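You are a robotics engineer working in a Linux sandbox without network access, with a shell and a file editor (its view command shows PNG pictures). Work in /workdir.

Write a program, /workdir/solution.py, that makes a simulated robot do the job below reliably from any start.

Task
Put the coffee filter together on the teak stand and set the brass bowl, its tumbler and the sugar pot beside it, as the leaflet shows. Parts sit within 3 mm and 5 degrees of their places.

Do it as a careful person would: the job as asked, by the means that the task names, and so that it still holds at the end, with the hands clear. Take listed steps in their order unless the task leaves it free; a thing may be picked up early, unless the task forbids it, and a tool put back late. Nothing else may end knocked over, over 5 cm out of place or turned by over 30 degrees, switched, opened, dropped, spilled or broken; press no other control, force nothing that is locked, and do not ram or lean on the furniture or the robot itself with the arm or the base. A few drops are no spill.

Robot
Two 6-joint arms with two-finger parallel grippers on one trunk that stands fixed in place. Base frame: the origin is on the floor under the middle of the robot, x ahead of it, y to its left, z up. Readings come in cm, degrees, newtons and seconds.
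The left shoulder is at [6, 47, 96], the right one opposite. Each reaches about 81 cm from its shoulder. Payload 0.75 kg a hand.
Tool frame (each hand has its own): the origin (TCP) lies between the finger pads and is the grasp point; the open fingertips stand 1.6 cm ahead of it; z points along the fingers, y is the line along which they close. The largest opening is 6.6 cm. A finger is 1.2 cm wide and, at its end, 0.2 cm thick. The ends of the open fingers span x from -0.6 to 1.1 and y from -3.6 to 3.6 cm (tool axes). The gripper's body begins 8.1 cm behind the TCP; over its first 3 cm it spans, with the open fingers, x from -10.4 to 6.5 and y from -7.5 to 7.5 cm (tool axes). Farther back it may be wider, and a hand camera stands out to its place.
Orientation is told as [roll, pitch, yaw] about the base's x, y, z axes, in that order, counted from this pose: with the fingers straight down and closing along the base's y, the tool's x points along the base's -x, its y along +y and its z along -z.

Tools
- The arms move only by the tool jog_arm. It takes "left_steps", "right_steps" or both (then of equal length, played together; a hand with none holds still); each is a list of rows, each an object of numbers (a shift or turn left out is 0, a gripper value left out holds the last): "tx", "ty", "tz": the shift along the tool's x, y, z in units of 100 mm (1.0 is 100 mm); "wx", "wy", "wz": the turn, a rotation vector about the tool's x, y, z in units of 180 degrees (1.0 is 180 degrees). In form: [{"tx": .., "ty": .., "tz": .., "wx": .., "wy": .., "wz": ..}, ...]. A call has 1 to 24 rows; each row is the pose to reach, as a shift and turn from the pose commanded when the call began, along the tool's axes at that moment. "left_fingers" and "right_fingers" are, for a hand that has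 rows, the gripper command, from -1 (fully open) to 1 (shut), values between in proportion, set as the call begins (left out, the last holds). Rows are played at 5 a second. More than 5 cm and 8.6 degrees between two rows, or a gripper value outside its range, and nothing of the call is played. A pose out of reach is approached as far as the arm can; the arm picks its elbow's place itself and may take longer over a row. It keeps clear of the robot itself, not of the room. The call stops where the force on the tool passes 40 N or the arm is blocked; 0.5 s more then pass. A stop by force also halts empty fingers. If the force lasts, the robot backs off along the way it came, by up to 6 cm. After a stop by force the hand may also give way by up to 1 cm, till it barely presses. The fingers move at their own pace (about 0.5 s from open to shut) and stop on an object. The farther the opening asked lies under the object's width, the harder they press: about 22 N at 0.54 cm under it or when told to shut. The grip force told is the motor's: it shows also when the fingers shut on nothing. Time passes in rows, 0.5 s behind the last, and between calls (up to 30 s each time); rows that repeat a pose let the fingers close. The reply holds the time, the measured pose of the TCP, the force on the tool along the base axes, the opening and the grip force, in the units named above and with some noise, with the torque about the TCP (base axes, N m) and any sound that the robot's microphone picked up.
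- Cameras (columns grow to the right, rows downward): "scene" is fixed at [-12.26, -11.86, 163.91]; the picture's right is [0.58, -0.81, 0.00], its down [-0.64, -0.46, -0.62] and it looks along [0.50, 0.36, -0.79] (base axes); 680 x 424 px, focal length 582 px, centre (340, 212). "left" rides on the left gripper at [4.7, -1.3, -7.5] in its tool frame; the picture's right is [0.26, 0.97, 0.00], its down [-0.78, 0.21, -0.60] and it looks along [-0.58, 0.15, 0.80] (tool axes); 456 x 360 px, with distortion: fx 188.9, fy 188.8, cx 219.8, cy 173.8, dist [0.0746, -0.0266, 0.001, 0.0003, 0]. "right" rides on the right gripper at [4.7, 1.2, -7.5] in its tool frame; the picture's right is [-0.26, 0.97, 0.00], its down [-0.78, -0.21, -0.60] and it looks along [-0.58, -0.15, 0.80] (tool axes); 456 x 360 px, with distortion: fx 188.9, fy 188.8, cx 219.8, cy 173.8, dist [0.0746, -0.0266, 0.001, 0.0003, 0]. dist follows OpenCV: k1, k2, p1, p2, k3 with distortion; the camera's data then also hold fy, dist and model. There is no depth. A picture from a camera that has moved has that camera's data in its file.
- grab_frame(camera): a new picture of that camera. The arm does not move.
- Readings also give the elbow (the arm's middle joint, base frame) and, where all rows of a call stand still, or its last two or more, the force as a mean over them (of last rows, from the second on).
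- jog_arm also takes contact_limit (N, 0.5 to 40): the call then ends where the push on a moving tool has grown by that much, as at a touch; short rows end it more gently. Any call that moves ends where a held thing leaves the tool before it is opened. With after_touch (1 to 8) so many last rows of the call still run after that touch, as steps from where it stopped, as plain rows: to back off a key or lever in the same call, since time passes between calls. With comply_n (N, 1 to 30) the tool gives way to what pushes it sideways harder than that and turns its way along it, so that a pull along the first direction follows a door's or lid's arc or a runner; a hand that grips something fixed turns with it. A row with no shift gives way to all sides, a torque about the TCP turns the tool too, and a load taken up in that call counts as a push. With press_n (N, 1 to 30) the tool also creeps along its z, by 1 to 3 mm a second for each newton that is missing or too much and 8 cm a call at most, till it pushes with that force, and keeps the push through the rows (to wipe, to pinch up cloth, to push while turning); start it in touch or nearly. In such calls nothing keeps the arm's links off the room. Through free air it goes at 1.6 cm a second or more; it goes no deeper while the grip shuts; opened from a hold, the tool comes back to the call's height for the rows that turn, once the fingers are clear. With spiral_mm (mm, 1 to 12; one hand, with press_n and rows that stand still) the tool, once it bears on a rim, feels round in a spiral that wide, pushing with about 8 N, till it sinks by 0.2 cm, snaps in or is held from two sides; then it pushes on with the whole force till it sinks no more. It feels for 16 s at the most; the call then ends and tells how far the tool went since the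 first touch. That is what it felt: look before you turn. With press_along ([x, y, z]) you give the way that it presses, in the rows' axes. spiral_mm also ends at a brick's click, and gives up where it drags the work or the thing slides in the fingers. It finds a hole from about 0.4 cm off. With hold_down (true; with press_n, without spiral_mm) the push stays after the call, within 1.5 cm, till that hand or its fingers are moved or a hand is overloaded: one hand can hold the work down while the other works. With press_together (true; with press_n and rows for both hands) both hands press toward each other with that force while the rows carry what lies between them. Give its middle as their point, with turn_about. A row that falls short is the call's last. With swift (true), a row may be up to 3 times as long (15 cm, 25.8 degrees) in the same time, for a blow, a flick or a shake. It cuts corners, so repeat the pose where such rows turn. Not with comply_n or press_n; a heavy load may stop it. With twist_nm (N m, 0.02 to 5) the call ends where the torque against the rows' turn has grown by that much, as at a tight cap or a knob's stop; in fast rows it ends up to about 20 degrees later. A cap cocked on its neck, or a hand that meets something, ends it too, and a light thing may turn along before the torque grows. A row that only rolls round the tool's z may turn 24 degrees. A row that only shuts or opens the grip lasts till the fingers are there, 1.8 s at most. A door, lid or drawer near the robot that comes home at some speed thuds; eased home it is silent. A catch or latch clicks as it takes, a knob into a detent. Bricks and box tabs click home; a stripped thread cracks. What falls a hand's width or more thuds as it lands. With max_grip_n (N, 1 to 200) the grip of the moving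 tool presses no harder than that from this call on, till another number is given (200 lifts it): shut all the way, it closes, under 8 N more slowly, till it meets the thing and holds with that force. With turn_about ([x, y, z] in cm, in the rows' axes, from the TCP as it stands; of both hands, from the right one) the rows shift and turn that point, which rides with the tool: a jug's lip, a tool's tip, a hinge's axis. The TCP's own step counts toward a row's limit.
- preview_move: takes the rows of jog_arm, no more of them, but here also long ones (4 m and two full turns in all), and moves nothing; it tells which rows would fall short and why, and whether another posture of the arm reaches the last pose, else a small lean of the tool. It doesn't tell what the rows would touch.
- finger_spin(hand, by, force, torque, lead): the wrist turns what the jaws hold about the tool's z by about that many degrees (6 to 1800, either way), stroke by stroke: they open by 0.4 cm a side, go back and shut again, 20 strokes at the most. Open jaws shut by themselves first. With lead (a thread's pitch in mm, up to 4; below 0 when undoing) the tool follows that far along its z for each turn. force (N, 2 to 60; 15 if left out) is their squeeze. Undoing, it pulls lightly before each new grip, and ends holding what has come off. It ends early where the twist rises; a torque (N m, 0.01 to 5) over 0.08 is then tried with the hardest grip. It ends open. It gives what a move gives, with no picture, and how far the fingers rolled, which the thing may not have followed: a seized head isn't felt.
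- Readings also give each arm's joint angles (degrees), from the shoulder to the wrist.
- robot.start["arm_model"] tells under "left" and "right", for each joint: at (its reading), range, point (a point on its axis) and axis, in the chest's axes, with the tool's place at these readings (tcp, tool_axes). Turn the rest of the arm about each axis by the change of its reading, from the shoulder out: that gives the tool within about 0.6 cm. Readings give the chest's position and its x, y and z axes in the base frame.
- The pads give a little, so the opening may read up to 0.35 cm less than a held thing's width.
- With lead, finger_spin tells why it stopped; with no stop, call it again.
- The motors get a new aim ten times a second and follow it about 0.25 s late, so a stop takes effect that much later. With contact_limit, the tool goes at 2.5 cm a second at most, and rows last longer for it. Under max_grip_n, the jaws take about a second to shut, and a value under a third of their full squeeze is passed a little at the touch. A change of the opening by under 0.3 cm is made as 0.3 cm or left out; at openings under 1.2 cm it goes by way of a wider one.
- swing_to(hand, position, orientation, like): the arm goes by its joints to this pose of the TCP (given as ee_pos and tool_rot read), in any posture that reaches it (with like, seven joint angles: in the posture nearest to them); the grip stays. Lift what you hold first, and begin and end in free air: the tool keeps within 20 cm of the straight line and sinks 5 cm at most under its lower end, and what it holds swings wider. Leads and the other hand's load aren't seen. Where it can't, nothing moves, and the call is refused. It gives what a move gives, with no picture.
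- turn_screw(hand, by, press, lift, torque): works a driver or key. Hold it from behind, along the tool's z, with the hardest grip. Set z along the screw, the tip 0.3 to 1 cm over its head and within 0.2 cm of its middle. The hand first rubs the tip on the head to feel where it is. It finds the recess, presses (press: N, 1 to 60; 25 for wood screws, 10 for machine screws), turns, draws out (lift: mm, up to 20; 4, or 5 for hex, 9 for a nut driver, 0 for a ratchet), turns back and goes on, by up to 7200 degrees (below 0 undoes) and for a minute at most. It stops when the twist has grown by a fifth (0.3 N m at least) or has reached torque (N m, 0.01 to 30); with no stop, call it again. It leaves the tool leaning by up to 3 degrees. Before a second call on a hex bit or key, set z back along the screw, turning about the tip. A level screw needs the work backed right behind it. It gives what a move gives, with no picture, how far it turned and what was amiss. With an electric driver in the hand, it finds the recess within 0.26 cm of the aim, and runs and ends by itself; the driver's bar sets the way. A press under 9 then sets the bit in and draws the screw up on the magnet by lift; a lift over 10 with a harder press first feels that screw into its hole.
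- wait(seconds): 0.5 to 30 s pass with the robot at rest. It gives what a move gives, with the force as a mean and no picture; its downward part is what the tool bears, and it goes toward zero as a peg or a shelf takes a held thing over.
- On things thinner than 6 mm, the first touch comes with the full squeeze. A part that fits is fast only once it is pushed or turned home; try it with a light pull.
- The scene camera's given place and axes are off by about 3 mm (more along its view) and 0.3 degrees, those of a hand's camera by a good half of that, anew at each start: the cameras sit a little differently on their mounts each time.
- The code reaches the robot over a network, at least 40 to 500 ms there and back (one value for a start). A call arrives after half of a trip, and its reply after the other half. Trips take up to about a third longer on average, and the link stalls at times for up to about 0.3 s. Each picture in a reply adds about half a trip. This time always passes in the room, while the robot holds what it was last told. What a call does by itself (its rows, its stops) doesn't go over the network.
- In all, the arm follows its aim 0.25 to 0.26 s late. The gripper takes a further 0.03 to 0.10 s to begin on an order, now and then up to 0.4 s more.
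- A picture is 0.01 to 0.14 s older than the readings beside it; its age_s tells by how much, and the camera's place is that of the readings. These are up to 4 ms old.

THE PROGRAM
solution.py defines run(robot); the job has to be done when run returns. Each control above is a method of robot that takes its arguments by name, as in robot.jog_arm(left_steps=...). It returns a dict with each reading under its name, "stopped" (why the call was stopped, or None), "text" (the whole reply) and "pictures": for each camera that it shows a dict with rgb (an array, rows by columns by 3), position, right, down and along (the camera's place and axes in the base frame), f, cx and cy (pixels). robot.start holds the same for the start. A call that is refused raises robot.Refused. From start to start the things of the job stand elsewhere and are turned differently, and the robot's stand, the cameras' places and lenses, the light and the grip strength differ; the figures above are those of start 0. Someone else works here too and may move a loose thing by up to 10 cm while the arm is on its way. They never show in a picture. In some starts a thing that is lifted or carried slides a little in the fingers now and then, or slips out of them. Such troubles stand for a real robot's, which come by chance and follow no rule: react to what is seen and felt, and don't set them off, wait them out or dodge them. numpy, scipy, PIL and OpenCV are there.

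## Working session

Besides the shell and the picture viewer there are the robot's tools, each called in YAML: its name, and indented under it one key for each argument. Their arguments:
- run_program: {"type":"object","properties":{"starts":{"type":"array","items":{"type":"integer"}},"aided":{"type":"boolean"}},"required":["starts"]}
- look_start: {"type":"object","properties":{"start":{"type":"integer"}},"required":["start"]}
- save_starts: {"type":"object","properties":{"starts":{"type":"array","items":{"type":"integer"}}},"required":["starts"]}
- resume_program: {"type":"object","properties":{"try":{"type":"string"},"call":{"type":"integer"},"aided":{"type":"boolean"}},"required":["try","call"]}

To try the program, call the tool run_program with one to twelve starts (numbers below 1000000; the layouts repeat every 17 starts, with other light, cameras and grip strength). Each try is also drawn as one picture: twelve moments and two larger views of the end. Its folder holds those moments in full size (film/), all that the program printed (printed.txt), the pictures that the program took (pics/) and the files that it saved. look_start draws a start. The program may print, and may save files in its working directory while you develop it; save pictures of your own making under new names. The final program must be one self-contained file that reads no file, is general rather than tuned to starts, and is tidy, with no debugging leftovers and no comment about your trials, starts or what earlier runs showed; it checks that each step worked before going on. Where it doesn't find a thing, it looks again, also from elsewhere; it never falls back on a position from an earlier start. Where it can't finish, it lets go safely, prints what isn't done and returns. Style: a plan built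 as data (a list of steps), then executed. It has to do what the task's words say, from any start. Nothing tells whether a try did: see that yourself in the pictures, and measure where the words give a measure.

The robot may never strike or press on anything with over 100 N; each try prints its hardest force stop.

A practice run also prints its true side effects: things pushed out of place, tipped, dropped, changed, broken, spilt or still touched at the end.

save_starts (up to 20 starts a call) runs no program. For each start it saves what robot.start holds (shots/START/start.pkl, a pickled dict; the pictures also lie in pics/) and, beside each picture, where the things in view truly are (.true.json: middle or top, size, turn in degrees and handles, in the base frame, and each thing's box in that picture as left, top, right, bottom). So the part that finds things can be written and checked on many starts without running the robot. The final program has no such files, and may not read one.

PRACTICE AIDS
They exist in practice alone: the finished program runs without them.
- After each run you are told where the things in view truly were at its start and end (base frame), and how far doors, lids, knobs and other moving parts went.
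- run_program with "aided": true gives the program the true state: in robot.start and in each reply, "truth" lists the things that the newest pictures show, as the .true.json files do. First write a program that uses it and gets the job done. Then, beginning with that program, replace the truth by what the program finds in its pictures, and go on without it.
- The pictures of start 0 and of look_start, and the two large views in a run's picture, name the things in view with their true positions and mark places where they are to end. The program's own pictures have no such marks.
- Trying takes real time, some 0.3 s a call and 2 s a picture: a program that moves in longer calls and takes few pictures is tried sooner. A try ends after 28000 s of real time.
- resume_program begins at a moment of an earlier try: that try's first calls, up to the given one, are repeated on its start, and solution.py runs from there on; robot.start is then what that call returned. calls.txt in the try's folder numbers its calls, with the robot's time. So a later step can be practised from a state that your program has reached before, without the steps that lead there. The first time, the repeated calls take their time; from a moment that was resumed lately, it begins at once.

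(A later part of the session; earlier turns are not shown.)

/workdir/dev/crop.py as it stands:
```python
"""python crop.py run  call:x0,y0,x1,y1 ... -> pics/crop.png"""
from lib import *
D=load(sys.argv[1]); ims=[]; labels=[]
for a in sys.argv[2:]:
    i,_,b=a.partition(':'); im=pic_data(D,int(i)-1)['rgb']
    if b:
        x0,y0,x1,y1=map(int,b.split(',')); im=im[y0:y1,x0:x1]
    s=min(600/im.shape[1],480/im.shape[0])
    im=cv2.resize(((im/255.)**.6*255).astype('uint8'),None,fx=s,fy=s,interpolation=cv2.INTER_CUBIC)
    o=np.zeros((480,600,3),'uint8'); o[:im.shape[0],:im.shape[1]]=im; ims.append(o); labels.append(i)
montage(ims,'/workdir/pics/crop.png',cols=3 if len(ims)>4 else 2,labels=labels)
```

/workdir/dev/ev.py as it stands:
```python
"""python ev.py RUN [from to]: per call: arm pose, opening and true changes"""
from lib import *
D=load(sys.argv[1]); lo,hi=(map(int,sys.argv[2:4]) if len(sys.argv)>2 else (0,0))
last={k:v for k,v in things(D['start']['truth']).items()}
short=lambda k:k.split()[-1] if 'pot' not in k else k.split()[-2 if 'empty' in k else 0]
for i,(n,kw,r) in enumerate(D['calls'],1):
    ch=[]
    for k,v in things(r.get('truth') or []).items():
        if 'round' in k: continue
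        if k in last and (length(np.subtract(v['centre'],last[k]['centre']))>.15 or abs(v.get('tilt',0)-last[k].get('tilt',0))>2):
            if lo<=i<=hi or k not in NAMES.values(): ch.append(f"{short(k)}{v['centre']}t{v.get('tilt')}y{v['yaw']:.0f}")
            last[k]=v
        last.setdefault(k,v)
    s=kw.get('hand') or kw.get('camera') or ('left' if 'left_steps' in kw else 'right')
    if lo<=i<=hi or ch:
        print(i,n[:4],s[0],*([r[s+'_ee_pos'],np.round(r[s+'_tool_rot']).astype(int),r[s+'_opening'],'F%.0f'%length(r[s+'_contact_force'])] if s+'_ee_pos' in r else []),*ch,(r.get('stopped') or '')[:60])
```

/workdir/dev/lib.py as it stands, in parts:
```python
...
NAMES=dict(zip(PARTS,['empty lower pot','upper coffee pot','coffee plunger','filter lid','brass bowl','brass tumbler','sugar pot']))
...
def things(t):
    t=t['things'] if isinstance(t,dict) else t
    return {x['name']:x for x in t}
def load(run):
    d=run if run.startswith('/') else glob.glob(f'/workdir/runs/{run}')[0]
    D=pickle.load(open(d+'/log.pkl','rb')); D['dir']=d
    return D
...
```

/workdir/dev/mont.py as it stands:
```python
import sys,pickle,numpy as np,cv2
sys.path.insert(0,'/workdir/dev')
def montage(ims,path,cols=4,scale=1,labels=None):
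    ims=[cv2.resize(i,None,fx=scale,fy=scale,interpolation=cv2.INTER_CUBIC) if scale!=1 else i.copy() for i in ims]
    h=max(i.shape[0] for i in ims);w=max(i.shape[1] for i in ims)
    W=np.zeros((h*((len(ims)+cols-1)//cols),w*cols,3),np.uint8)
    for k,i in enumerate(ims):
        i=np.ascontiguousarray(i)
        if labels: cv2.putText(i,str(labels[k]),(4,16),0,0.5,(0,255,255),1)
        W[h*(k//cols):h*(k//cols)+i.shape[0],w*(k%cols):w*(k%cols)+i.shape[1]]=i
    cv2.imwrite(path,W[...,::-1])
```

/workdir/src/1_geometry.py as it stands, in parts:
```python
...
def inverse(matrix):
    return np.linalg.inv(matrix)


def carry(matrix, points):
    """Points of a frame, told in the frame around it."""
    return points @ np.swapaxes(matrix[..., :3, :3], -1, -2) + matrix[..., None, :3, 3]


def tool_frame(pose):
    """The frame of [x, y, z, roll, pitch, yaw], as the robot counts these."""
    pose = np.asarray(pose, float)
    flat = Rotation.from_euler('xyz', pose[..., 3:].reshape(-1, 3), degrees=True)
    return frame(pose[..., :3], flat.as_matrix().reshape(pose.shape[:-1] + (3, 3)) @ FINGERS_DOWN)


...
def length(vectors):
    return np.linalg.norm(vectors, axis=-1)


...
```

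```bash
cd /workdir/dev; export OMP_NUM_THREADS=1 OPENBLAS_NUM_THREADS=1; python ev.py 016_start109 129 140; python - <<'E'
from lib import *
D=load('016_start109'); print(D['calls'][132][2]['text'][-700:])
E
python crop.py 016_start109 132 134; echo; python ev.py 016_start110 148 172 | cut -c1-130; grep -A14 "grasp brass tumbler" ../runs/016_start110/notes.txt | cut -c1-140 | head -24
```

```text
129 jog_ r [43.61, -21.53, 79.74] [ 21   5 -35] 3.9 F4 
130 jog_ r [43.6, -21.58, 79.75] [ 21   5 -35] 0.52 F2 bowl[45.6, -18.3, 78.1]t1y-93 
131 jog_ r [43.35, -21.76, 81.46] [ 20   5 -35] 0.52 F8 bowl[45.4, -18.5, 79.7]t1y-93 
132 grab r 
133 jog_ r [45.4, -1.89, 85.64] [ 21   5 -31] 0.36 F16 lower[45.7, 25.6, 80.0]t0y141 upper[45.8, 25.6, 85.6]t0y-129 plunger[45.7, 25.5, 87.0]t0y15 lid[45.7, 25.6, 89.6]t0y-77 bowl[46.0, -0.7, 80.2]t51y-75 stand[45.9, 16.0, 76.9]t0y-89 leaflet[39.1, 50.9, 89.3]t0y-89 
134 grab r 
135 jog_ r [44.86, -20.67, 85.3] [ 25   4 -36] 0.18 F38 bowl[44.1, -20.4, 79.7]t75y-54 
136 jog_ r [45.12, -20.5, 85.36] [ 26   3 -35] 0.18 F2 bowl[44.5, -20.2, 79.7]t74y-54 stopped in row 13 (right hand): the force on the tool passed
137 swin r [45.11, -20.47, 85.37] [ 26   3 -35] 0.18 F7 
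138 jog_ r [44.79, -20.55, 85.32] [ 25   4 -35] 0.18 F29 bowl[44.1, -20.3, 79.7]t75y-54 
139 jog_ r [44.94, -20.44, 85.35] [ 26   4 -35] 0.18 F2 bowl[44.3, -20.2, 79.7]t74y-54 stopped in row 12 (right hand): the force on the tool passed
140 swin r [44.91, -20.44, 85.35] [ 26   4 -36] 0.18 F8 
0.8, 1.3, -1.5]
left_contact_force: [2.2, -1.4, 1.7]
left_wrist_torque: [0.04, -0.03, 0.1]
left_opening: 2.66
left_grip_force: 0.1
left_joint angles: [19.2, -31.3, 0.0, 111.2, -0.4, 101.6, 17.6]
left_elbow: [-3.91, 50.52, 124.71]
right_ee_pos: [45.4, -1.89, 85.64]
right_tool_rot: [20.7, 4.7, -31.0]
right_contact_force: [-5.0, -11.7, 9.5]
right_wrist_torque: [-0.02, -0.14, 0.03]
right_opening: 0.36
right_grip_force: 23.8
right_joint angles: [45.9, 43.1, 0.0, 65.5, 11.3, 52.7, 72.3]
right_elbow: [23.32, -29.2, 113.8]
right joints allow a turn about the tool's z of: [100.0, -240.0]
chest position: [-0.02, -0.01, 96.0]
chest axes: [[1.0, 0.0, 0.0002], [0.0, 1.0, 0.0001], [-0.0002, -0.0001, 1.0]]

148 jog_ l [33.45, -1.42, 86.12] [ 13  -9 -15] 6.6 F4 
149 jog_ l [33.43, -1.4, 85.88] [ 13  -9 -16] 6.6 F3 
150 grab l 
151 jog_ l [33.5, -1.24, 85.58] [ 13  -9 -16] 3.4 F8 
152 jog_ l [33.44, -1.41, 86.04] [ 13  -9 -16] 3.4 F10 
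153 jog_ l [33.48, -1.3, 85.89] [ 13  -9 -15] 3.4 F2 
154 jog_ l [33.49, -1.38, 82.97] [ 13  -8 -16] 3.4 F10 
155 jog_ l [33.59, -1.37, 82.98] [ 13  -9 -15] 0.55 F6 tumbler[33.8, 0.5, 79.7]t2y-84 
156 jog_ l [33.57, -1.35, 84.47] [ 13  -9 -15] 0.54 F7 tumbler[33.8, 0.5, 81.2]t1y-84 
157 grab l 
158 jog_ l [44.93, 10.44, 90.17] [ 13  -9 -17] 0.14 F12 bowl[45.6, 12.4, 79.0]t0y-63 tumbler[44.0, 7.7, 84.8]t73y-53 
159 jog_ l [44.89, 10.51, 90.21] [ 14  -9 -17] 2.44 F3 tumbler[41.7, 2.1, 81.5]t0y-80 
160 jog_ l [44.82, 10.5, 92.75] [ 14  -8 -17] 2.44 F5 
161 jog_ l [45.18, 13.87, 100.7] [0 2 3] 6.6 F18 
162 grab l 
163 jog_ l [43.39, 10.02, 89.94] [ 12   1 -19] 6.6 F4 
164 grab l 
165 jog_ l [43.36, 10.05, 89.85] [ 12   1 -19] 6.6 F4 
166 jog_ l [43.24, 10.16, 92.25] [ 12   1 -19] 6.6 F5 
167 jog_ l [45.35, 13.96, 100.95] [0 2 3] 6.6 F13 
168 grab l 
169 jog_ l [43.39, 9.99, 90.19] [ 12   2 -18] 6.6 F18 
170 grab l 
171 jog_ l [43.43, 9.97, 90.2] [ 12   2 -18] 6.6 F15 
172 jog_ l [43.39, 10.02, 92.79] [ 12   1 -19] 6.6 F13 
grasp brass tumbler 0.29 left [ 32.81  -1.84  83.06  13.   -10.   -19.25]
sight brass tumbler teak  0.74/196 brass 0.68/176 [33.51  1.34 76.  ] 0.38
sight brass tumbler teak  0.68/158 brass 0.64/161 [33.49  1.33 76.  ] 0.02
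at grasp 0.09
load brass 0.70/111 teak  0.66/66 [33.53  0.97 77.46] 0.77 [1.64 0.89 7.29] 0.54
SETBACK the brass tumbler is not properly in the hand
inspect brass tumbler True 0.576714
grasp brass tumbler 0.27 left [ 42.84   9.92  84.41  13.     0.   -22.32]
sight brass tumbler teak  0.53/140 brass 0.52/165 [42.99 12.07 78.03] 1.1
SETBACK the brass tumbler is not where it was
inspect brass tumbler True 0.5800856
grasp brass tumbler 0.27 left [ 42.84   9.92  84.41  13.     0.   -22.32]
sight brass tumbler teak  0.52/139 brass 0.57/166 [43.01 12.   78.13] 1.19
SETBACK the brass tumbler is not where it was
inspect brass tumbler True 0.5812009
grasp brass tumbler 0.27 left [ 42.84   9.92  84.41  13.     0.   -22.32]
sight brass tumbler teak  0.51/151 brass 0.55/166 [43.03 11.93 78.2 ] 1.26
SETBACK the brass tumbler is not where it was
inspect brass tumbler True 0.5526371
grasp brass tumbler 0.27 left [ 42.84   9.92  84.41  13.     0.   -22.32]
sight brass tumbler teak  0.51/144 brass 0.54/166 [43.04 12.08 78.1 ] 1.11
SETBACK the brass tumbler is not where it was
inspect brass tumbler True 0.5575572
grasp brass tumbler 0.27 left [ 42.84   9.92  84.41  13.     0.   -22.32]
```

View /workdir/pics/crop.png

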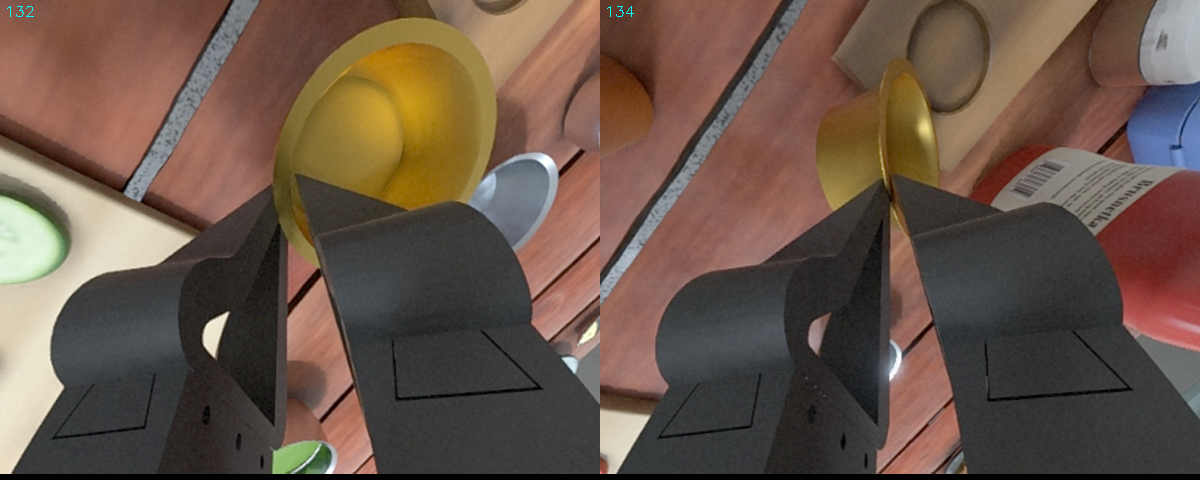

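```bash
cd /workdir/dev; export OMP_NUM_THREADS=1 OPENBLAS_NUM_THREADS=1; cat > slides.py <<'E'
"""python slides.py GLOB: in-hand motion of the parts from the truth"""
from lib import *
import os
for d in sorted(sum([glob.glob('/workdir/runs/'+g) for g in sys.argv[1:]],[])):
    D=load(d); last={}; out=[]; lifts=0
    if not D['start'].get('truth'): continue
    prev=things(D['start']['truth'])
    for i,(n,kw,r) in enumerate(D['calls'],1):
        if n!='jog_arm' or 'truth' not in r: continue
        s='left' if 'left_steps' in kw else 'right'; T=tool_frame(np.r_[r[s+'_ee_pos'],r[s+'_tool_rot']]); now=things(r['truth'])
        if kw.get(s+'_fingers')==1:
            name=min([k for k in NAMES.values() if k in now],key=lambda k:length(np.array(now[k]['centre'])+[0,0,1]-T[:3,3])); last[s]=(name,None); lifts+=1; z0=now[name]['centre'][2]
        elif s+'_fingers' in kw: last.pop(s,None)
        if s in last and last[s][0] in now:
            name,p0=last[s]; p=carry(inverse(T),np.array([now[name]['centre']]))[0]
            if p0 is not None and (length(p-p0[0])>.45 or abs(now[name]['tilt']-p0[1])>4):
                out.append(f"\n   {i} {name} moved {(T[:3,:3]@(p-p0[0])).round(1)} tilt {p0[1]}->{now[name]['tilt']} open {r[s+'_opening']} rows {len(kw[s+'_steps'])} lifted {r[s+'_ee_pos'][2]-p0[2]:.1f} {(r['stopped'] or '')[:18]}")
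            last[s]=(name,(p,now[name]['tilt'],r[s+'_ee_pos'][2]))
            if r['stopped']: last.pop(s)
    print(os.path.basename(d),lifts,*out[:5],end='\n' if out else '; ')
E
python slides.py '01[0-6]*'
```

```text
010_start0 0; 010_start4 7 
   31 empty lower pot moved [ 0.4 -0.3 -0. ] tilt 0->1 open 5.67 rows 17 lifted 2.6  
   57 upper coffee pot moved [ 0.6 -0.1  0.1] tilt 0->1 open 5.64 rows 20 lifted 7.4  
   78 coffee plunger moved [ 0.6  0.2 -0. ] tilt 0->1 open 1.23 rows 20 lifted 13.8  
   129 brass bowl moved [-0.  -0.4 -0.9] tilt 1->13 open 0.54 rows 6 lifted 1.7  
   133 brass bowl moved [ 0.1 -0.1  0. ] tilt 11->4 open 0.54 rows 7 lifted -3.0 
011_start0 7 
   81 coffee plunger moved [-0.4 -0.3  0. ] tilt 0->0 open 1.24 rows 20 lifted 14.0  
   132 brass bowl moved [0.5 0.2 0.1] tilt 3->0 open 0.55 rows 24 lifted 2.3 
011_start11 5; 011_start6 3 
   78 coffee plunger moved [  0.4   0.  -11.4] tilt 0->0 open 0.0 rows 19 lifted 9.5 stopped in row 6 (
011_start8 7 
   37 empty lower pot moved [ 0.3 -0.4  0.2] tilt 0->1 open 5.68 rows 15 lifted 2.2  
   59 upper coffee pot moved [ 0.6 -0.2  0.3] tilt 0->0 open 5.72 rows 19 lifted 7.4  
   136 brass bowl moved [-0.8 -0.4 -0.3] tilt 1->1 open 0.52 rows 24 lifted 3.0  
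   191 sugar pot moved [-0.6  0.1  0. ] tilt 1->1 open 5.02 rows 18 lifted 2.6 
012_start7 0; 013_start4 1 
   29 empty lower pot moved [ 0.4 -0.3  0. ] tilt 0->0 open 5.67 rows 17 lifted 2.5 
014_start11 13 
   80 coffee plunger moved [ 0. -0. -1.] tilt 0->0 open 1.22 rows 19 lifted 14.2 
014_start6 10; 014_start7 10 
   58 empty lower pot moved [ 0.3 -0.3  0.2] tilt 0->0 open 5.7 rows 14 lifted 1.9  
   88 upper coffee pot moved [ 0.6 -0.6  0.3] tilt 0->0 open 5.71 rows 21 lifted 6.9 
015_start10 7; 015_start11 7 
   200 sugar pot moved [-9.  -4.1 -3.9] tilt 0->90 open 0.0 rows 12 lifted 2.5 stopped in row 9 (
015_start2 7; 015_start6 7; 015_start7 7 
   31 empty lower pot moved [ 0.3 -0.7  0.3] tilt 1->0 open 5.61 rows 16 lifted 2.1  
   57 upper coffee pot moved [ 0.6 -0.5  0.2] tilt 0->1 open 5.71 rows 21 lifted 7.3  
   105 filter lid moved [0.4 0.2 0. ] tilt 0->0 open 1.63 rows 20 lifted 14.0 
015_start8 7 
   34 empty lower pot moved [ 0.3 -0.4  0.2] tilt 0->0 open 5.68 rows 16 lifted 2.3  
   57 upper coffee pot moved [ 0.6 -0.1  0.2] tilt 0->0 open 5.72 rows 19 lifted 7.2  
   82 coffee plunger moved [-0.2  0.4  0. ] tilt 0->0 open 1.24 rows 20 lifted 13.9  
   107 filter lid moved [0.5 0.3 0. ] tilt 0->0 open 1.62 rows 20 lifted 13.9  
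   132 brass bowl moved [-0.9 -0.4 -0.5] tilt 1->1 open 0.52 rows 24 lifted 3.1 
016_start101 8 
   30 empty lower pot moved [-0.1  0.3 -0.5] tilt 1->0 open 5.7 rows 17 lifted 3.2  
   66 upper coffee pot moved [-0.3  0.3 -0.2] tilt 0->0 open 5.64 rows 17 lifted 8.2  
   147 brass bowl moved [-0.4  0.2 -0.2] tilt 2->0 open 0.53 rows 15 lifted 3.3 
016_start102 8 
   80 coffee plunger moved [-0.4 -0.3 -0.4] tilt 0->1 open 1.23 rows 20 lifted 13.8  
   133 brass bowl moved [0.5 0.2 0.1] tilt 2->0 open 0.59 rows 24 lifted 3.0 
016_start103 7 
   76 upper coffee pot moved [ 0.5 -0.2  0.3] tilt 0->0 open 5.7 rows 20 lifted 7.3  
   153 brass bowl moved [-0.6 -0.3 -0.7] tilt 2->0 open 0.57 rows 24 lifted 3.4 
016_start104 7 
   135 brass bowl moved [-0.1 -0.2  0.5] tilt 2->3 open 0.55 rows 22 lifted 2.0 
016_start105 7; 016_start106 7 
   31 empty lower pot moved [ 0.4 -0.3 -0.1] tilt 1->0 open 5.67 rows 17 lifted 2.6  
   56 upper coffee pot moved [ 0.6 -0.2  0.2] tilt 0->0 open 5.63 rows 20 lifted 7.4  
   78 coffee plunger moved [-0.   0.3 -0.7] tilt 0->1 open 1.24 rows 20 lifted 14.0  
   127 brass bowl moved [ 0.  -0.4 -0.3] tilt 2->0 open 0.55 rows 15 lifted 3.1  
   153 brass tumbler moved [ 0.4 -0.2 -0.2] tilt 1->0 open 0.52 rows 17 lifted 6.0 
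016_start107 7; 016_start108 7; 016_start109 5 
   31 empty lower pot moved [ 0.2 -0.6  0.4] tilt 0->0 open 5.68 rows 17 lifted 2.4  
   53 upper coffee pot moved [ 0.6 -0.4  0.3] tilt 0->1 open 5.72 rows 19 lifted 7.5  
   133 brass bowl moved [-1.2 -2.2 -3.7] tilt 1->51 open 0.36 rows 15 lifted 4.2  
   135 brass bowl moved [-1.8 -1.1 -0.3] tilt 51->75 open 0.18 rows 15 lifted -0.3 
016_start110 6 
   29 empty lower pot moved [ 0.2 -0.4  0.2] tilt 0->0 open 5.63 rows 16 lifted 2.1  
   53 upper coffee pot moved [ 0.6 -0.1  0.3] tilt 0->0 open 5.7 rows 20 lifted 7.2  
   75 coffee plunger moved [0.6 0.3 0.1] tilt 0->0 open 1.23 rows 20 lifted 13.6  
   99 filter lid moved [0.6 0.3 0. ] tilt 0->0 open 1.65 rows 21 lifted 13.7  
   158 brass tumbler moved [-1.2 -4.6 -2.1] tilt 1->73 open 0.14 rows 18 lifted 5.7 
016_start111 3 
   31 empty lower pot moved [ 0.7 -0.4 -2.4] tilt 0->0 open 5.65 rows 14 lifted 2.4  
   33 empty lower pot moved [-0.5  0.1 -0.1] tilt 0->0 open 5.65 rows 14 lifted -1.7  
   65 empty lower pot moved [ 0.1 -0.4 -0. ] tilt 0->0 open 5.63 rows 15 lifted 2.3  
   87 upper coffee pot moved [  4.6  -4.4 -10. ] tilt 0->90 open 0.0 rows 21 lifted 7.3 stopped in row 8 (
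016_start112 7; 
```

```bash
cd /workdir; wc -l src/*; cat src/1_geometry.py src/2_things.py
```

```text
  106 src/1_geometry.py
  140 src/2_things.py
  180 src/3_vision.py
   97 src/4_search.py
  214 src/5_arm.py
  121 src/6_planning.py
  189 src/7_workplace.py
  238 src/8_job.py
 1285 total
"""Put the coffee filter together on its stand and set bowl, tumbler and sugar pot beside it.

The stand is the reference for everything: each picture of it tells where the camera, and so
the soft arm, truly is.  Parts are found by colour and outline, measured by fitting their edges,
measured again in the hand, and lowered into their seats in small corrected moves.
Lengths are in cm, angles in degrees, places in the base frame.
"""
import itertools
from collections import Counter, namedtuple
from contextlib import suppress
from functools import partial

import cv2
import numpy as np
from scipy.linalg import block_diag
from scipy.ndimage import gaussian_filter1d
from scipy.spatial.transform import Rotation

TABLE = 76.0
WIDE_OPEN = 6.6
HOVER = 5.5
UP = np.array([0.0, 0.0, 1.0])
FINGERS_DOWN = np.diag([-1.0, 1.0, -1.0])


class Trouble(Exception):
    """Something did not work out; the step may be tried again."""


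# ---------------------------------------------------------------------------------- geometry

def turn(degrees):
    """Rotation matrices of rotation vectors."""
    flat = Rotation.from_rotvec(np.radians(degrees).reshape(-1, 3))
    return flat.as_matrix().reshape(np.shape(degrees) + (3,))


def angles(rotation):
    """Rotation vectors of rotation matrices."""
    flat = Rotation.from_matrix(rotation.reshape(-1, 3, 3))
    return np.degrees(flat.as_rotvec()).reshape(rotation.shape[:-1])


def frame(place, rotation=np.eye(3)):
    matrix = np.zeros(np.broadcast_shapes(np.shape(place)[:-1], rotation.shape[:-2]) + (4, 4))
    matrix[..., :3, :3], matrix[..., :3, 3], matrix[..., 3, 3] = rotation, place, 1
    return matrix


def nudge(step):
    """The frame of a shift and a rotation vector."""
    return frame(step[..., :3], turn(step[..., 3:6]))


def step_of(matrix):
    return np.concatenate([matrix[..., :3, 3], angles(matrix[..., :3, :3])], -1)


def inverse(matrix):
    return np.linalg.inv(matrix)


def carry(matrix, points):
    """Points of a frame, told in the frame around it."""
    return points @ np.swapaxes(matrix[..., :3, :3], -1, -2) + matrix[..., None, :3, 3]


def tool_frame(pose):
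    """The frame of [x, y, z, roll, pitch, yaw], as the robot counts these."""
    pose = np.asarray(pose, float)
    flat = Rotation.from_euler('xyz', pose[..., 3:].reshape(-1, 3), degrees=True)
    return frame(pose[..., :3], flat.as_matrix().reshape(pose.shape[:-1] + (3, 3)) @ FINGERS_DOWN)


def tool_pose(matrix):
    rotation = Rotation.from_matrix(matrix[:3, :3] @ FINGERS_DOWN)
    return np.r_[matrix[:3, 3], rotation.as_euler('xyz', degrees=True)]


def length(vectors):
    return np.linalg.norm(vectors, axis=-1)


def tilt_of(matrix):
    return np.degrees(np.arccos(np.clip(matrix[2, 2], -1, 1)))


def raised(poses, height):
    return poses + np.multiply.outer(height, [0, 0, 1, 0, 0, 0])


def bearing(vectors):
    return np.degrees(np.arctan2(vectors[..., 1], vectors[..., 0]))


def flat_on_table(matrix):
    return frame(np.r_[matrix[:2, 3], TABLE], turn(UP * bearing(matrix[:3, 0])))


def ring(radius, z, count=72, centre=(0, 0)):
    """A closed anticlockwise polygon."""
    angle = np.linspace(0, 2 * np.pi, count + 1)
    return np.c_[centre[0] + radius * np.cos(angle), centre[1] + radius * np.sin(angle),
                 np.full(count + 1, z)]


# ------------------------------------------------------------------------------------ things
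# A shape tells its edges as seen from an eye: pairs of a polyline and a sign, which is 1 where
# the side to the left of the line is the brighter one, -1 where it is darker, 0 if unknown.
# Its discs, as (radius, height), hide what lies behind them.

class Stand:
    name = 'teak stand'
    half_depth, half_width, height = 5.0, 14.0, 1.8
    recesses = {'left': (9.6, 3.1), 'middle': (0.0, 3.58), 'right': (-9.6, 2.78)}
    discs, floor = np.zeros((0, 2)), np.inf

    def edges(self, eye):
        corners = np.array([[-1, -1, 1], [1, -1, 1], [1, 1, 1], [-1, 1, 1]]) * [
            self.half_depth, self.half_width, self.height]
        sides = [(np.linspace(start, end, int(2.2 * length(end - start))), 1)
                 for start, end in zip(corners, np.roll(corners, -1, 0))]
        return sides + [(ring(radius, self.height - 0.05, 60, (0, y)), -1)
                        for y, radius in self.recesses.values()]


class Grip:
    """How a part is held: by its outside, knob or wall, which is `width` wide, at a height on
    the part and so far ahead of the TCP.  Fingers rolled by `roll` touch a wall under its lip too.
    """
    PLAY = {'outside': [0.25, 0.04, 0.25, 0.4, 2, 0.4], 'knob': [0.2, 0.05, 0.2, 1.2, 2, 1.2],
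            'wall': [0.25, 0.08, 0.25, 3, 3, 2]}

    def __init__(self, kind, width, height, ahead=0.0, roll=0.0):
        self.kind, self.width, self.height, self.roll = kind, width, height, roll
        self.contact, self.play = np.array([0.28, 0, ahead]), self.PLAY[kind]
        self.gape, self.slack = np.minimum(width + np.array([2.0, 1.0]) + roll / 15, WIDE_OPEN)

    def before_fingers(self, points, side):
        """For points of a part held on this side of the TCP: which finger can't hide them."""
        if self.kind == 'wall':
            return np.tile([side > 0, side < 0], (len(points), 1))
        return np.tile((points[:, 2:] > self.height) | (self.kind == 'outside'), 2)


class Part:
    """A turned part, which is recognised where its likeness is at least `sure`.

    `profile` lists (radius, height) and `rings` (radius, height, bead, sign), where a bead is the
    radius of a rolled edge, negative for its inner outline.  One sees in down to `floor`.
    """

    def __init__(self, name, colour, sure, grip, profile, rings, floor=np.inf):
        self.name, self.colour, self.sure, self.grip = name, colour, sure, grip
        self.rings, self.floor = rings, floor
        profile = np.array(profile, float)
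        self.radius, self.height = profile.max(0)
        self.clearance = self.height - grip.height - grip.contact[2] + 2.4
        self.discs = np.vstack([np.linspace(a, b, 2 + int(b[1] - a[1]))
                                for a, b in zip(profile, profile[1:])])

    def edges(self, eye):
        lines = []
        for radius, z, bead, sign in self.rings:
            line = ring(radius, z, int(12 + 22 * radius))
            outward = np.cross(np.cross(UP, line), eye - line)
            lines.append((line + bead * outward / length(outward)[:, None], sign))
        return lines


class Fingers:
    """The two fingers at an opening, in the tool's frame."""
    discs, floor = np.zeros((0, 2)), np.inf
    outline = np.array([[[1.9, 2.225, -3.4], [0.845, 0.263, 1.6]],
                        [[0.8, 0.024, 1.6], [-0.2, 0.024, 1.6]],
                        [[-0.103, 0.012, 1.6], [-2.555, 0.664, -5.4]],
                        [[0.027, 0.254, -0.8], [-1.445, 0.645, -5.0]]])
    blade = np.array([[0.82, 0, 1.6], [0.85, 0.26, 1.6], [-0.15, 0, 1.6], [-0.15, 0.26, 1.6],
                      [2.2, 0.6, -5], [2.25, 2.85, -5], [-2.7, 0.7, -5.8], [-2.7, 2.9, -5.8]])
    root = np.array([[x, y, z] for y in (0, 2.9) for x, z in (
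        (2.3, -4.4), (2.9, -5.2), (2.9, -6.2), (-1.3, -5.8), (-1.3, -8.5), (2, -8))])

    def __init__(self, opening):
        self.opening = opening

    def on_side(self, points, side):
        return (points + [0, self.opening / 2, 0]) * [1, side, 1]

    def edges(self, eye):
        return [(np.linspace(*self.on_side(edge, side), count)[2:-1], -side) for side in (-1, 1)
                for edge, count in zip(self.outline, (30, 16, 30, 20))]

    def hulls(self, side):
        return [self.on_side(hull, side) for hull in (self.blade, self.root)]


class Body:
    """A shape at a pose that is known to within a spread of shifts, and of turns about a pivot."""

    def __init__(self, shape, pose, spread, pivot=None):
        self.shape, self.pose, self.spread, self.pivot = shape, pose, spread, pivot

    @property
    def place(self):
        return self.pose[:3, 3]

    def moved(self, step):
        pivot = self.place if self.pivot is None else self.pivot
        return frame(pivot) @ nudge(step) @ frame(-pivot) @ self.pose


STAND = Stand()
LOWER_POT = Part('lower pot', 'steel', 0.6, Grip('outside', 5.8, 4.6),
                 profile=[(2.9, 0), (2.9, 6.0)],
                 rings=[(2.82, 5.92, 0.06, 1), (2.67, 5.92, -0.06, -1), (2.88, 0.08, 0, 1)])
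UPPER_POT = Part('upper pot', 'dark', 0.6, Grip('outside', 5.8, 5.8),
                 profile=[(2.5, 0), (2.5, 1.0), (2.9, 1.01), (2.9, 7.2)],
                 rings=[(2.82, 7.15, 0.06, 1), (2.66, 7.15, -0.06, -1)], floor=2.5)
PLUNGER = Part('plunger', 'steel', 0.8, Grip('knob', 1.2, 3.4, ahead=0.5),
               profile=[(2.45, 0), (2.45, 0.25), (0.2, 0.26), (0.2, 2.8), (0.6, 2.81), (0.6, 3.95)],
               rings=[(2.41, 0.25, 0.05, 1), (0.56, 3.95, 0, 1)])
LID = Part('lid', 'steel', 0.7, Grip('knob', 1.7, 2.2, ahead=1.1),
           profile=[(3.17, 0), (3.1, 1.15), (0.85, 1.5), (0.85, 2.7)],
           rings=[(3.03, 1.12, 0.05, 1), (3.1, 0.22, 0.08, 1)])
BOWL = Part('brass bowl', 'brass', 0.6, Grip('wall', 0.6, 3.9, ahead=-0.3, roll=20),
            profile=[(3.35, 0), (3.95, 3.8), (4.4, 3.81), (4.4, 4.0)],
            rings=[(4.4, 4.0, 0, 1), (3.86, 3.97, 0, 0), (3.4, 0.1, 0, 0)])
TUMBLER = Part('brass tumbler', 'brass', 0.6, Grip('wall', 0.55, 7.3, ahead=-0.3, roll=13),
               profile=[(2.05, 0), (2.8, 7.2), (3.2, 7.21), (3.2, 7.4)],
               rings=[(3.2, 7.4, 0, 1), (2.73, 7.38, 0, 0), (2.05, 0.04, 0, 0)])
SUGAR_POT = Part('sugar pot', 'white', 0.8, Grip('outside', 5.2, 3.1),
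                 profile=[(2.6, 0), (2.6, 4.2)],
                 rings=[(2.5, 4.12, 0.1, 1), (2.59, 0.08, 0, 1)])

# Each step sets a part into a recess of the stand, or onto the `seat` that stands in that recess.
# Its foot ends `level` above the table and is guided for the last `depth` of the way down.
Step = namedtuple('Step', 'part recess seat level depth')
PLAN = [Step(LOWER_POT, 'left', None, level=1.0, depth=0.8),
        Step(UPPER_POT, 'left', LOWER_POT, level=6.0, depth=1.0),
        Step(PLUNGER, 'left', UPPER_POT, level=9.0, depth=4.2),
        Step(LID, 'left', UPPER_POT, level=12.25, depth=0.95),
        Step(BOWL, 'middle', None, level=1.0, depth=0.8),
        Step(TUMBLER, 'middle', BOWL, level=1.4, depth=0.0),
        Step(SUGAR_POT, 'right', None, level=1.0, depth=0.8)]
```

```bash
cd /workdir; cat src/3_vision.py src/4_search.py
```

```text
# ------------------------------------------------------------------------------------ vision

class Picture:
    """A picture with its lens; `pose` is the best knowledge of where it was taken from."""

    def __init__(self, data):
        self.rgb = data['rgb'].astype(np.float32)
        self.tone = cv2.GaussianBlur(np.sqrt(self.rgb + 4), (0, 0), 0.6)
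        axes = np.array([data['right'], data['down'], data['along']]).T
        self.pose = frame(data['position'], Rotation.from_matrix(axes).as_matrix())
        self.focal = np.array([data['f'], data.get('fy', data['f'])])
        self.centre = np.array([data['cx'], data['cy']])
        self.distortion = data.get('dist', np.zeros(5))
        self.clear = np.zeros(self.rgb.shape[:2] + (2,), np.uint8)
        self.clear[3:-3, 3:-3] = 1

    def pixels(self, points):
        """Where points of the camera's frame show."""
        k1, k2, p1, p2 = self.distortion[:4]
        x, y = np.moveaxis(points[..., :2] / np.maximum(points[..., 2:], 0.05), -1, 0)
        r2 = np.minimum(x * x + y * y, 2.6)
        gain = 1 + k1 * r2 + k2 * r2 * r2
        x, y = np.clip(x, -9, 9), np.clip(y, -9, 9)
        return self.centre + self.focal * np.stack(
            [x * gain + 2 * p1 * x * y + p2 * (r2 + 2 * x * x),
             y * gain + 2 * p2 * x * y + p1 * (r2 + 2 * y * y)], -1)

    def hide(self, corners, finger):
        """Marks a convex piece of a finger, given in the camera's frame, as blocking the view."""
        lines = np.linspace(corners[:, None], corners[None], 8).reshape(-1, 3)
        lines = lines[lines[:, 2] > 0.3]
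        hull = cv2.convexHull(self.pixels(lines).round().astype(np.int32))
        mask = self.clear[..., finger].copy()
        cv2.fillConvexPoly(mask, hull, 0)
        self.clear[..., finger] = cv2.polylines(mask, [hull], True, 0, 7)

    def shows(self, pixels, before=False):
        """Which pixels show the room, or else a finger that the thing looked for lies before."""
        middle = np.array(self.rgb.shape[1::-1]) / 2
        return ((np.abs(pixels - middle) < middle - 3).all(-1)
                & ((sample(self.clear, pixels, cv2.INTER_NEAREST) > 0) | before).all(-1))


def sample(image, pixels, mode=cv2.INTER_LINEAR):
    return cv2.remap(image, pixels.astype(np.float32), None, mode)


def covered(points, eye, shape, margin):
    """Which points the shape hides from the eye, all in the shape's frame."""
    radius, z = shape.discs.T
    rise = eye[2] - points[:, 2:]
    share = (z - points[:, 2:]) / np.where(np.abs(rise) < 1e-6, 1e-6, rise)
    crossing = points[:, None, :2] + share[..., None] * (eye - points)[:, None, :2]
    beyond = length(crossing) - radius
    between = (z > points[:, 2:] + 0.3) & (share > 0) & (share < 1)
    looks_in = (points[:, 2] > shape.floor) & ~(between & (beyond > -0.3)).any(1)
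    return (between & (beyond < margin)).any(1) & ~looks_in


class EdgeFit:
    """Moves a shape until its edges lie on those of a picture.

    `view` maps a stack of parameter vectors to the shape's frames as the camera sees them, and
    `blockers` lists other shapes with such a frame.  A `held` shape is partly before the fingers.
    Afterwards `count` tells how many edge points show and `match` how well they fit, from 0 to 1.
    """

    def __init__(self, picture, shape, view, blockers=(), held=None):
        self.picture, self.shape, self.view = picture, shape, view
        self.blockers, self.held = blockers, held
        self.match, self.count = 0.0, 0

    @property
    def refuted(self):
        """Enough of the shape should show, but it doesn't."""
        return self.count > 30 and self.match < 0.4

    def linearise(self, values, root):
        """Lists the visible edge points and how each moves across its edge with the values."""
        views = self.view(np.vstack([values, values + 1e-3 * root.T]))
        eye = inverse(views[0])[:3, 3]
        lines = self.shape.edges(eye)
        points = np.vstack([line[:-1] for line, _ in lines])
        ahead = np.vstack([line[:-1] + 0.01 * np.diff(line, axis=0) for line, _ in lines])
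        signs = np.concatenate([np.full(len(line) - 1, sign) for line, sign in lines])
        before = (self.shape.grip.before_fingers(points, self.held.place[1]) if self.held
                  else np.zeros((len(points), 2), bool))
        seen = carry(views, points)
        pixels = self.picture.pixels(seen)
        along = self.picture.pixels(carry(views[0], ahead)) - pixels[0]
        normals = along[:, ::-1] * [1, -1] / (length(along)[:, None] + 1e-12)
        slopes = ((pixels[1:] - pixels[0]) * normals).sum(-1).T / 1e-3
        shown = ((seen[0, :, 2] > 0.5 * length(seen[0])) & self.picture.shows(pixels[:1], before)[0]
                 & ~covered(points, eye, self.shape, -0.03))
        for other, view in self.blockers:
            back = inverse(view)
            shown &= ~covered(carry(back, seen[0]), back[:3, 3], other, 0.2)
        self.at, self.normals, self.slopes, self.signs, self.before = (
            column[shown] for column in (pixels[0], normals, slopes, signs, before))

    def contrast(self, reach):
        """The edge strength at half-pixel offsets across each edge point."""
        offsets = np.arange(-reach - 0.75, reach + 0.76, 0.5)
        across = self.at[:, None] + offsets[:, None] * self.normals[:, None]
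        sideways = 1.2 * self.normals[:, None, ::-1] * [1, -1]
        tone = sum(sample(self.picture.tone, across + k * sideways, cv2.INTER_CUBIC)
                   for k in (-1, 0, 1))
        slope = (tone[:, 3:] - tone[:, :-3]) / 4.5
        usable = self.picture.shows((across[:, 3:] + across[:, :-3]) / 2, self.before[:, None])
        usable &= self.signs[:, None] * slope[..., 1] >= 0
        return offsets[:-3] + 0.75, length(slope) * usable

    def search(self, scale, start):
        """Samples ever narrower clouds of changes for the one with the most edge under it."""
        reach = 3 * scale * np.percentile(length(self.slopes), 90)
        _, weights, axes = np.linalg.svd(self.slopes, full_matrices=False)
        axes = axes[scale * weights > 0.15 * np.sqrt(len(self.at))]
        if reach < 3 or not len(axes):
            return 0
        offsets, strength = self.contrast(int(min(reach, 45)) + 2)
        strength = strength / (strength + 0.5)
        slopes, rows = self.slopes @ axes.T, np.arange(len(self.at))
        mean, cloud = np.zeros(len(axes)), np.eye(len(axes)) * scale ** 2
        random = np.random.default_rng(0)
        for _ in range(8):
            blur = np.sqrt(np.median(((slopes @ cloud) * slopes).sum(1)))
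            smooth = gaussian_filter1d(strength, max(0.5, 0.5 * blur), axis=1)
            trials = random.multivariate_normal(mean, cloud, 2000)
            columns = np.clip(((trials @ slopes.T - offsets[0]) * 2).round(), 0, len(offsets) - 1)
            scores = smooth[rows, columns.astype(int)].sum(1)
            costs = 0.3 * (length(start + trials @ axes) / max(scale, 1)) ** 2
            best = trials[np.argsort(costs - scores)[:60]]
            mean, cloud = best.mean(0), 1.3 * np.atleast_2d(np.cov(best.T))
        return mean @ axes

    def refine(self, reach, start):
        """A robust least-squares step towards the nearest edges."""
        offsets, strength = self.contrast(reach + 0.5)
        rows, last = np.arange(len(strength)), len(offsets) - 2
        peak = np.clip((strength * np.exp(-0.5 * (offsets / reach) ** 2)).argmax(1), 1, last)
        for _ in range(2):
            before, here, after = (strength[rows, peak + k] for k in (-1, 0, 1))
            peak = np.clip(peak + (after > here) - (before > here), 1, last)
        before, here, after = (strength[rows, peak + k] for k in (-1, 0, 1))
        trust = (here >= np.maximum(np.maximum(before, after), 0.15)) * here / (here + 0.4)
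        bend = np.minimum(before - 2 * here + after, -1e-6)
        found = offsets[peak] + 0.25 * (before - after) / bend
        change = np.zeros(len(start))
        for _ in range(5):
            misses = found - self.slopes @ change
            weights = trust * np.clip(1 - (misses / reach) ** 2, 0, 1) ** 2 / 0.7 ** 2
            self.information = self.slopes.T @ (weights[:, None] * self.slopes) + np.eye(len(start))
            change = np.linalg.solve(self.information, self.slopes.T @ (weights * found) - start)
        self.support = trust * (np.abs(misses) < 1)
        return change

    def solve(self, values, covariance):
        """The best values and their covariance, looked for near first and then farther off."""
        variances, axes = np.linalg.eigh(covariance)
        root = (axes * np.sqrt(np.abs(variances)))[:, variances > 1e-10]
        best, result = -np.inf, (values, covariance)
        for scales in ((0.3,), (1, 0.3), (2.5, 0.8, 0.3)):
            moved = np.zeros(root.shape[1])
            for stage, size in ([(self.search, scale) for scale in scales]
                                + [(self.refine, reach) for reach in (2.5, 2, 1.5, 1.5)]):
                self.linearise(values + root @ moved, root)
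                if len(self.at) < 12:
                    break
                moved += stage(size, moved)
            else:
                score = (self.support - 0.3).sum() - 0.2 * moved @ moved
                if score > best:
                    best, self.count = score, len(self.at)
                    self.match = self.support.sum() / (self.count + 5)
                    result = values + root @ moved, root @ np.linalg.solve(self.information, root.T)
            if self.count < 30:
                break
        return result


def ramp(values, low, high):
    return np.clip((values - low) / (high - low), 0, 1)


class TopView:
    """A picture laid flat on a level plane over the table, with its colours told apart."""
    per_cm = 3
    grid = np.moveaxis(np.mgrid[12:80:1 / per_cm, -50:62:1 / per_cm], 0, -1)

    def __init__(self, picture, height):
        self.picture = picture
        seen = carry(inverse(picture.pose), self.points(height))
        self.pixels = picture.pixels(seen).astype(np.float32)
        self.known = (picture.shows(self.pixels) & (seen[..., 2] > 0.5 * length(seen))).astype(np.float32)
        rgb = sample(cv2.GaussianBlur(picture.rgb, (0, 0), 0.7), self.pixels)
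        red, green, blue = np.moveaxis(rgb, -1, 0)
        warmth = (red - blue) / (np.maximum(red, blue) + 3)
        hue = (green - blue) / np.maximum(red - blue, 2)
        wood = (warmth > 0.3) & (hue < 0.35) & (self.known > 0)
        light = green / (np.median(red[wood]) if wood.any() else 80)
        grey = ramp(np.abs(warmth + 0.07), 0.4, 0.25)
        self.colours = {
            'teak': ramp(warmth, 0.12, 0.25) * ramp(warmth, 0.85, 0.7)
            * ramp(hue, 0.27, 0.38) * ramp(hue, 0.72, 0.6),
            'brass': ramp(warmth, 0.6, 0.78) * ramp(hue, 0.3, 0.42),
            'steel': grey * ramp(light, 0.2, 0.4),
            'dark': ramp(light, 0.4, 0.2) * ramp(warmth, 0.6, 0.4),
            'white': grey * ramp(light, 0.9, 1.5)}

    @classmethod
    def points(cls, height):
        return np.dstack([cls.grid, np.full(cls.grid.shape[:2], TABLE + height)])

    def offsets(self, reach):
        count = int(reach * self.per_cm)
        return np.mgrid[-count:count + 1, -count:count + 1] / self.per_cm

    def mean(self, values, region):
        """The mean over a region round every place; what isn't seen counts as zero."""
        return cv2.filter2D((values * self.known).astype(np.float32), -1,
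                            (region / region.sum()).astype(np.float32),
                            borderType=cv2.BORDER_CONSTANT)

    def shifted(self, layer, offset):
        matrix = np.c_[np.eye(2), -offset[::-1] * self.per_cm]
        return cv2.warpAffine(layer, matrix, layer.shape[1::-1])

    def rim(self, radius):
        """How much brighter it is inside a circle round every place than outside, from -1 to 1."""
        tone, total = np.log(self.picture.rgb[..., 1] + 12), 0
        for direction in ring(1, 0, 24)[:-1, :2]:
            inner, outer = (sample(tone, self.shifted(self.pixels, direction * (radius + gap)))
                            for gap in (-0.17, 0.17))
            total += np.tanh((inner - outer) / 0.25) * self.shifted(self.known, direction * radius)
        return total / 24


def stand_guesses(picture):
    """Poses of the stand that the teak colour suggests, the likeliest first."""
    view = TopView(picture, STAND.height)
    teak, (x, y) = view.colours['teak'], view.offsets(18)
    guesses = []
    for yaw in range(-90, 90, 5):
        cos, sin = np.cos(np.radians(yaw)), np.sin(np.radians(yaw))
        beyond = np.maximum(np.abs(cos * x + sin * y) - STAND.half_depth,
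                            np.abs(cos * y - sin * x) - STAND.half_width)
        score = (view.mean(teak - 0.3, beyond < 0)
                 - view.mean(teak - 0.3, (beyond > 0.5) & (beyond < 3)))
        best = np.unravel_index(score.argmax(), score.shape)
        guesses.append((score[best], frame(np.r_[view.grid[best], TABLE], turn(UP * yaw))))
    return sorted(guesses, key=lambda guess: -guess[0])


def likeness(picture, part, level):
    """How much every place looks like the part standing at a level, and how much is in view."""
    height = part.rings[0][1]
    rims = [radius + bead for radius, z, bead, _ in part.rings if abs(z - height) < 0.3]
    radius = rims[0]
    view = TopView(picture, level + height)
    distance = np.hypot(*view.offsets(radius + 2))
    colour = view.colours[part.colour]
    score = np.mean([sign * view.rim(size) for size, sign in zip(rims, (1, -1))], 0)
    score += 0.6 * view.mean(colour - 0.5, distance < rims[-1] - 0.25)
    if part.colour != 'dark':
        score -= 0.3 * view.mean(colour, (distance > radius + 0.4) & (distance < radius + 1.2))
    if part is LID:
        knob = TopView(picture, level + part.height - 0.4)
        score += 0.4 * (knob.mean(knob.colours['dark'], distance < 0.7)
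                        - 0.5 * knob.mean(1, distance < 0.7))
    return cv2.dilate(score.astype(np.float32), None), view.mean(1, distance < radius + 0.5)


def joint_likeness(pictures, part, level):
    scores, shares = np.sum([likeness(picture, part, level) for picture in pictures], 0)
    return scores / np.maximum(shares + 0.1, 1)
```

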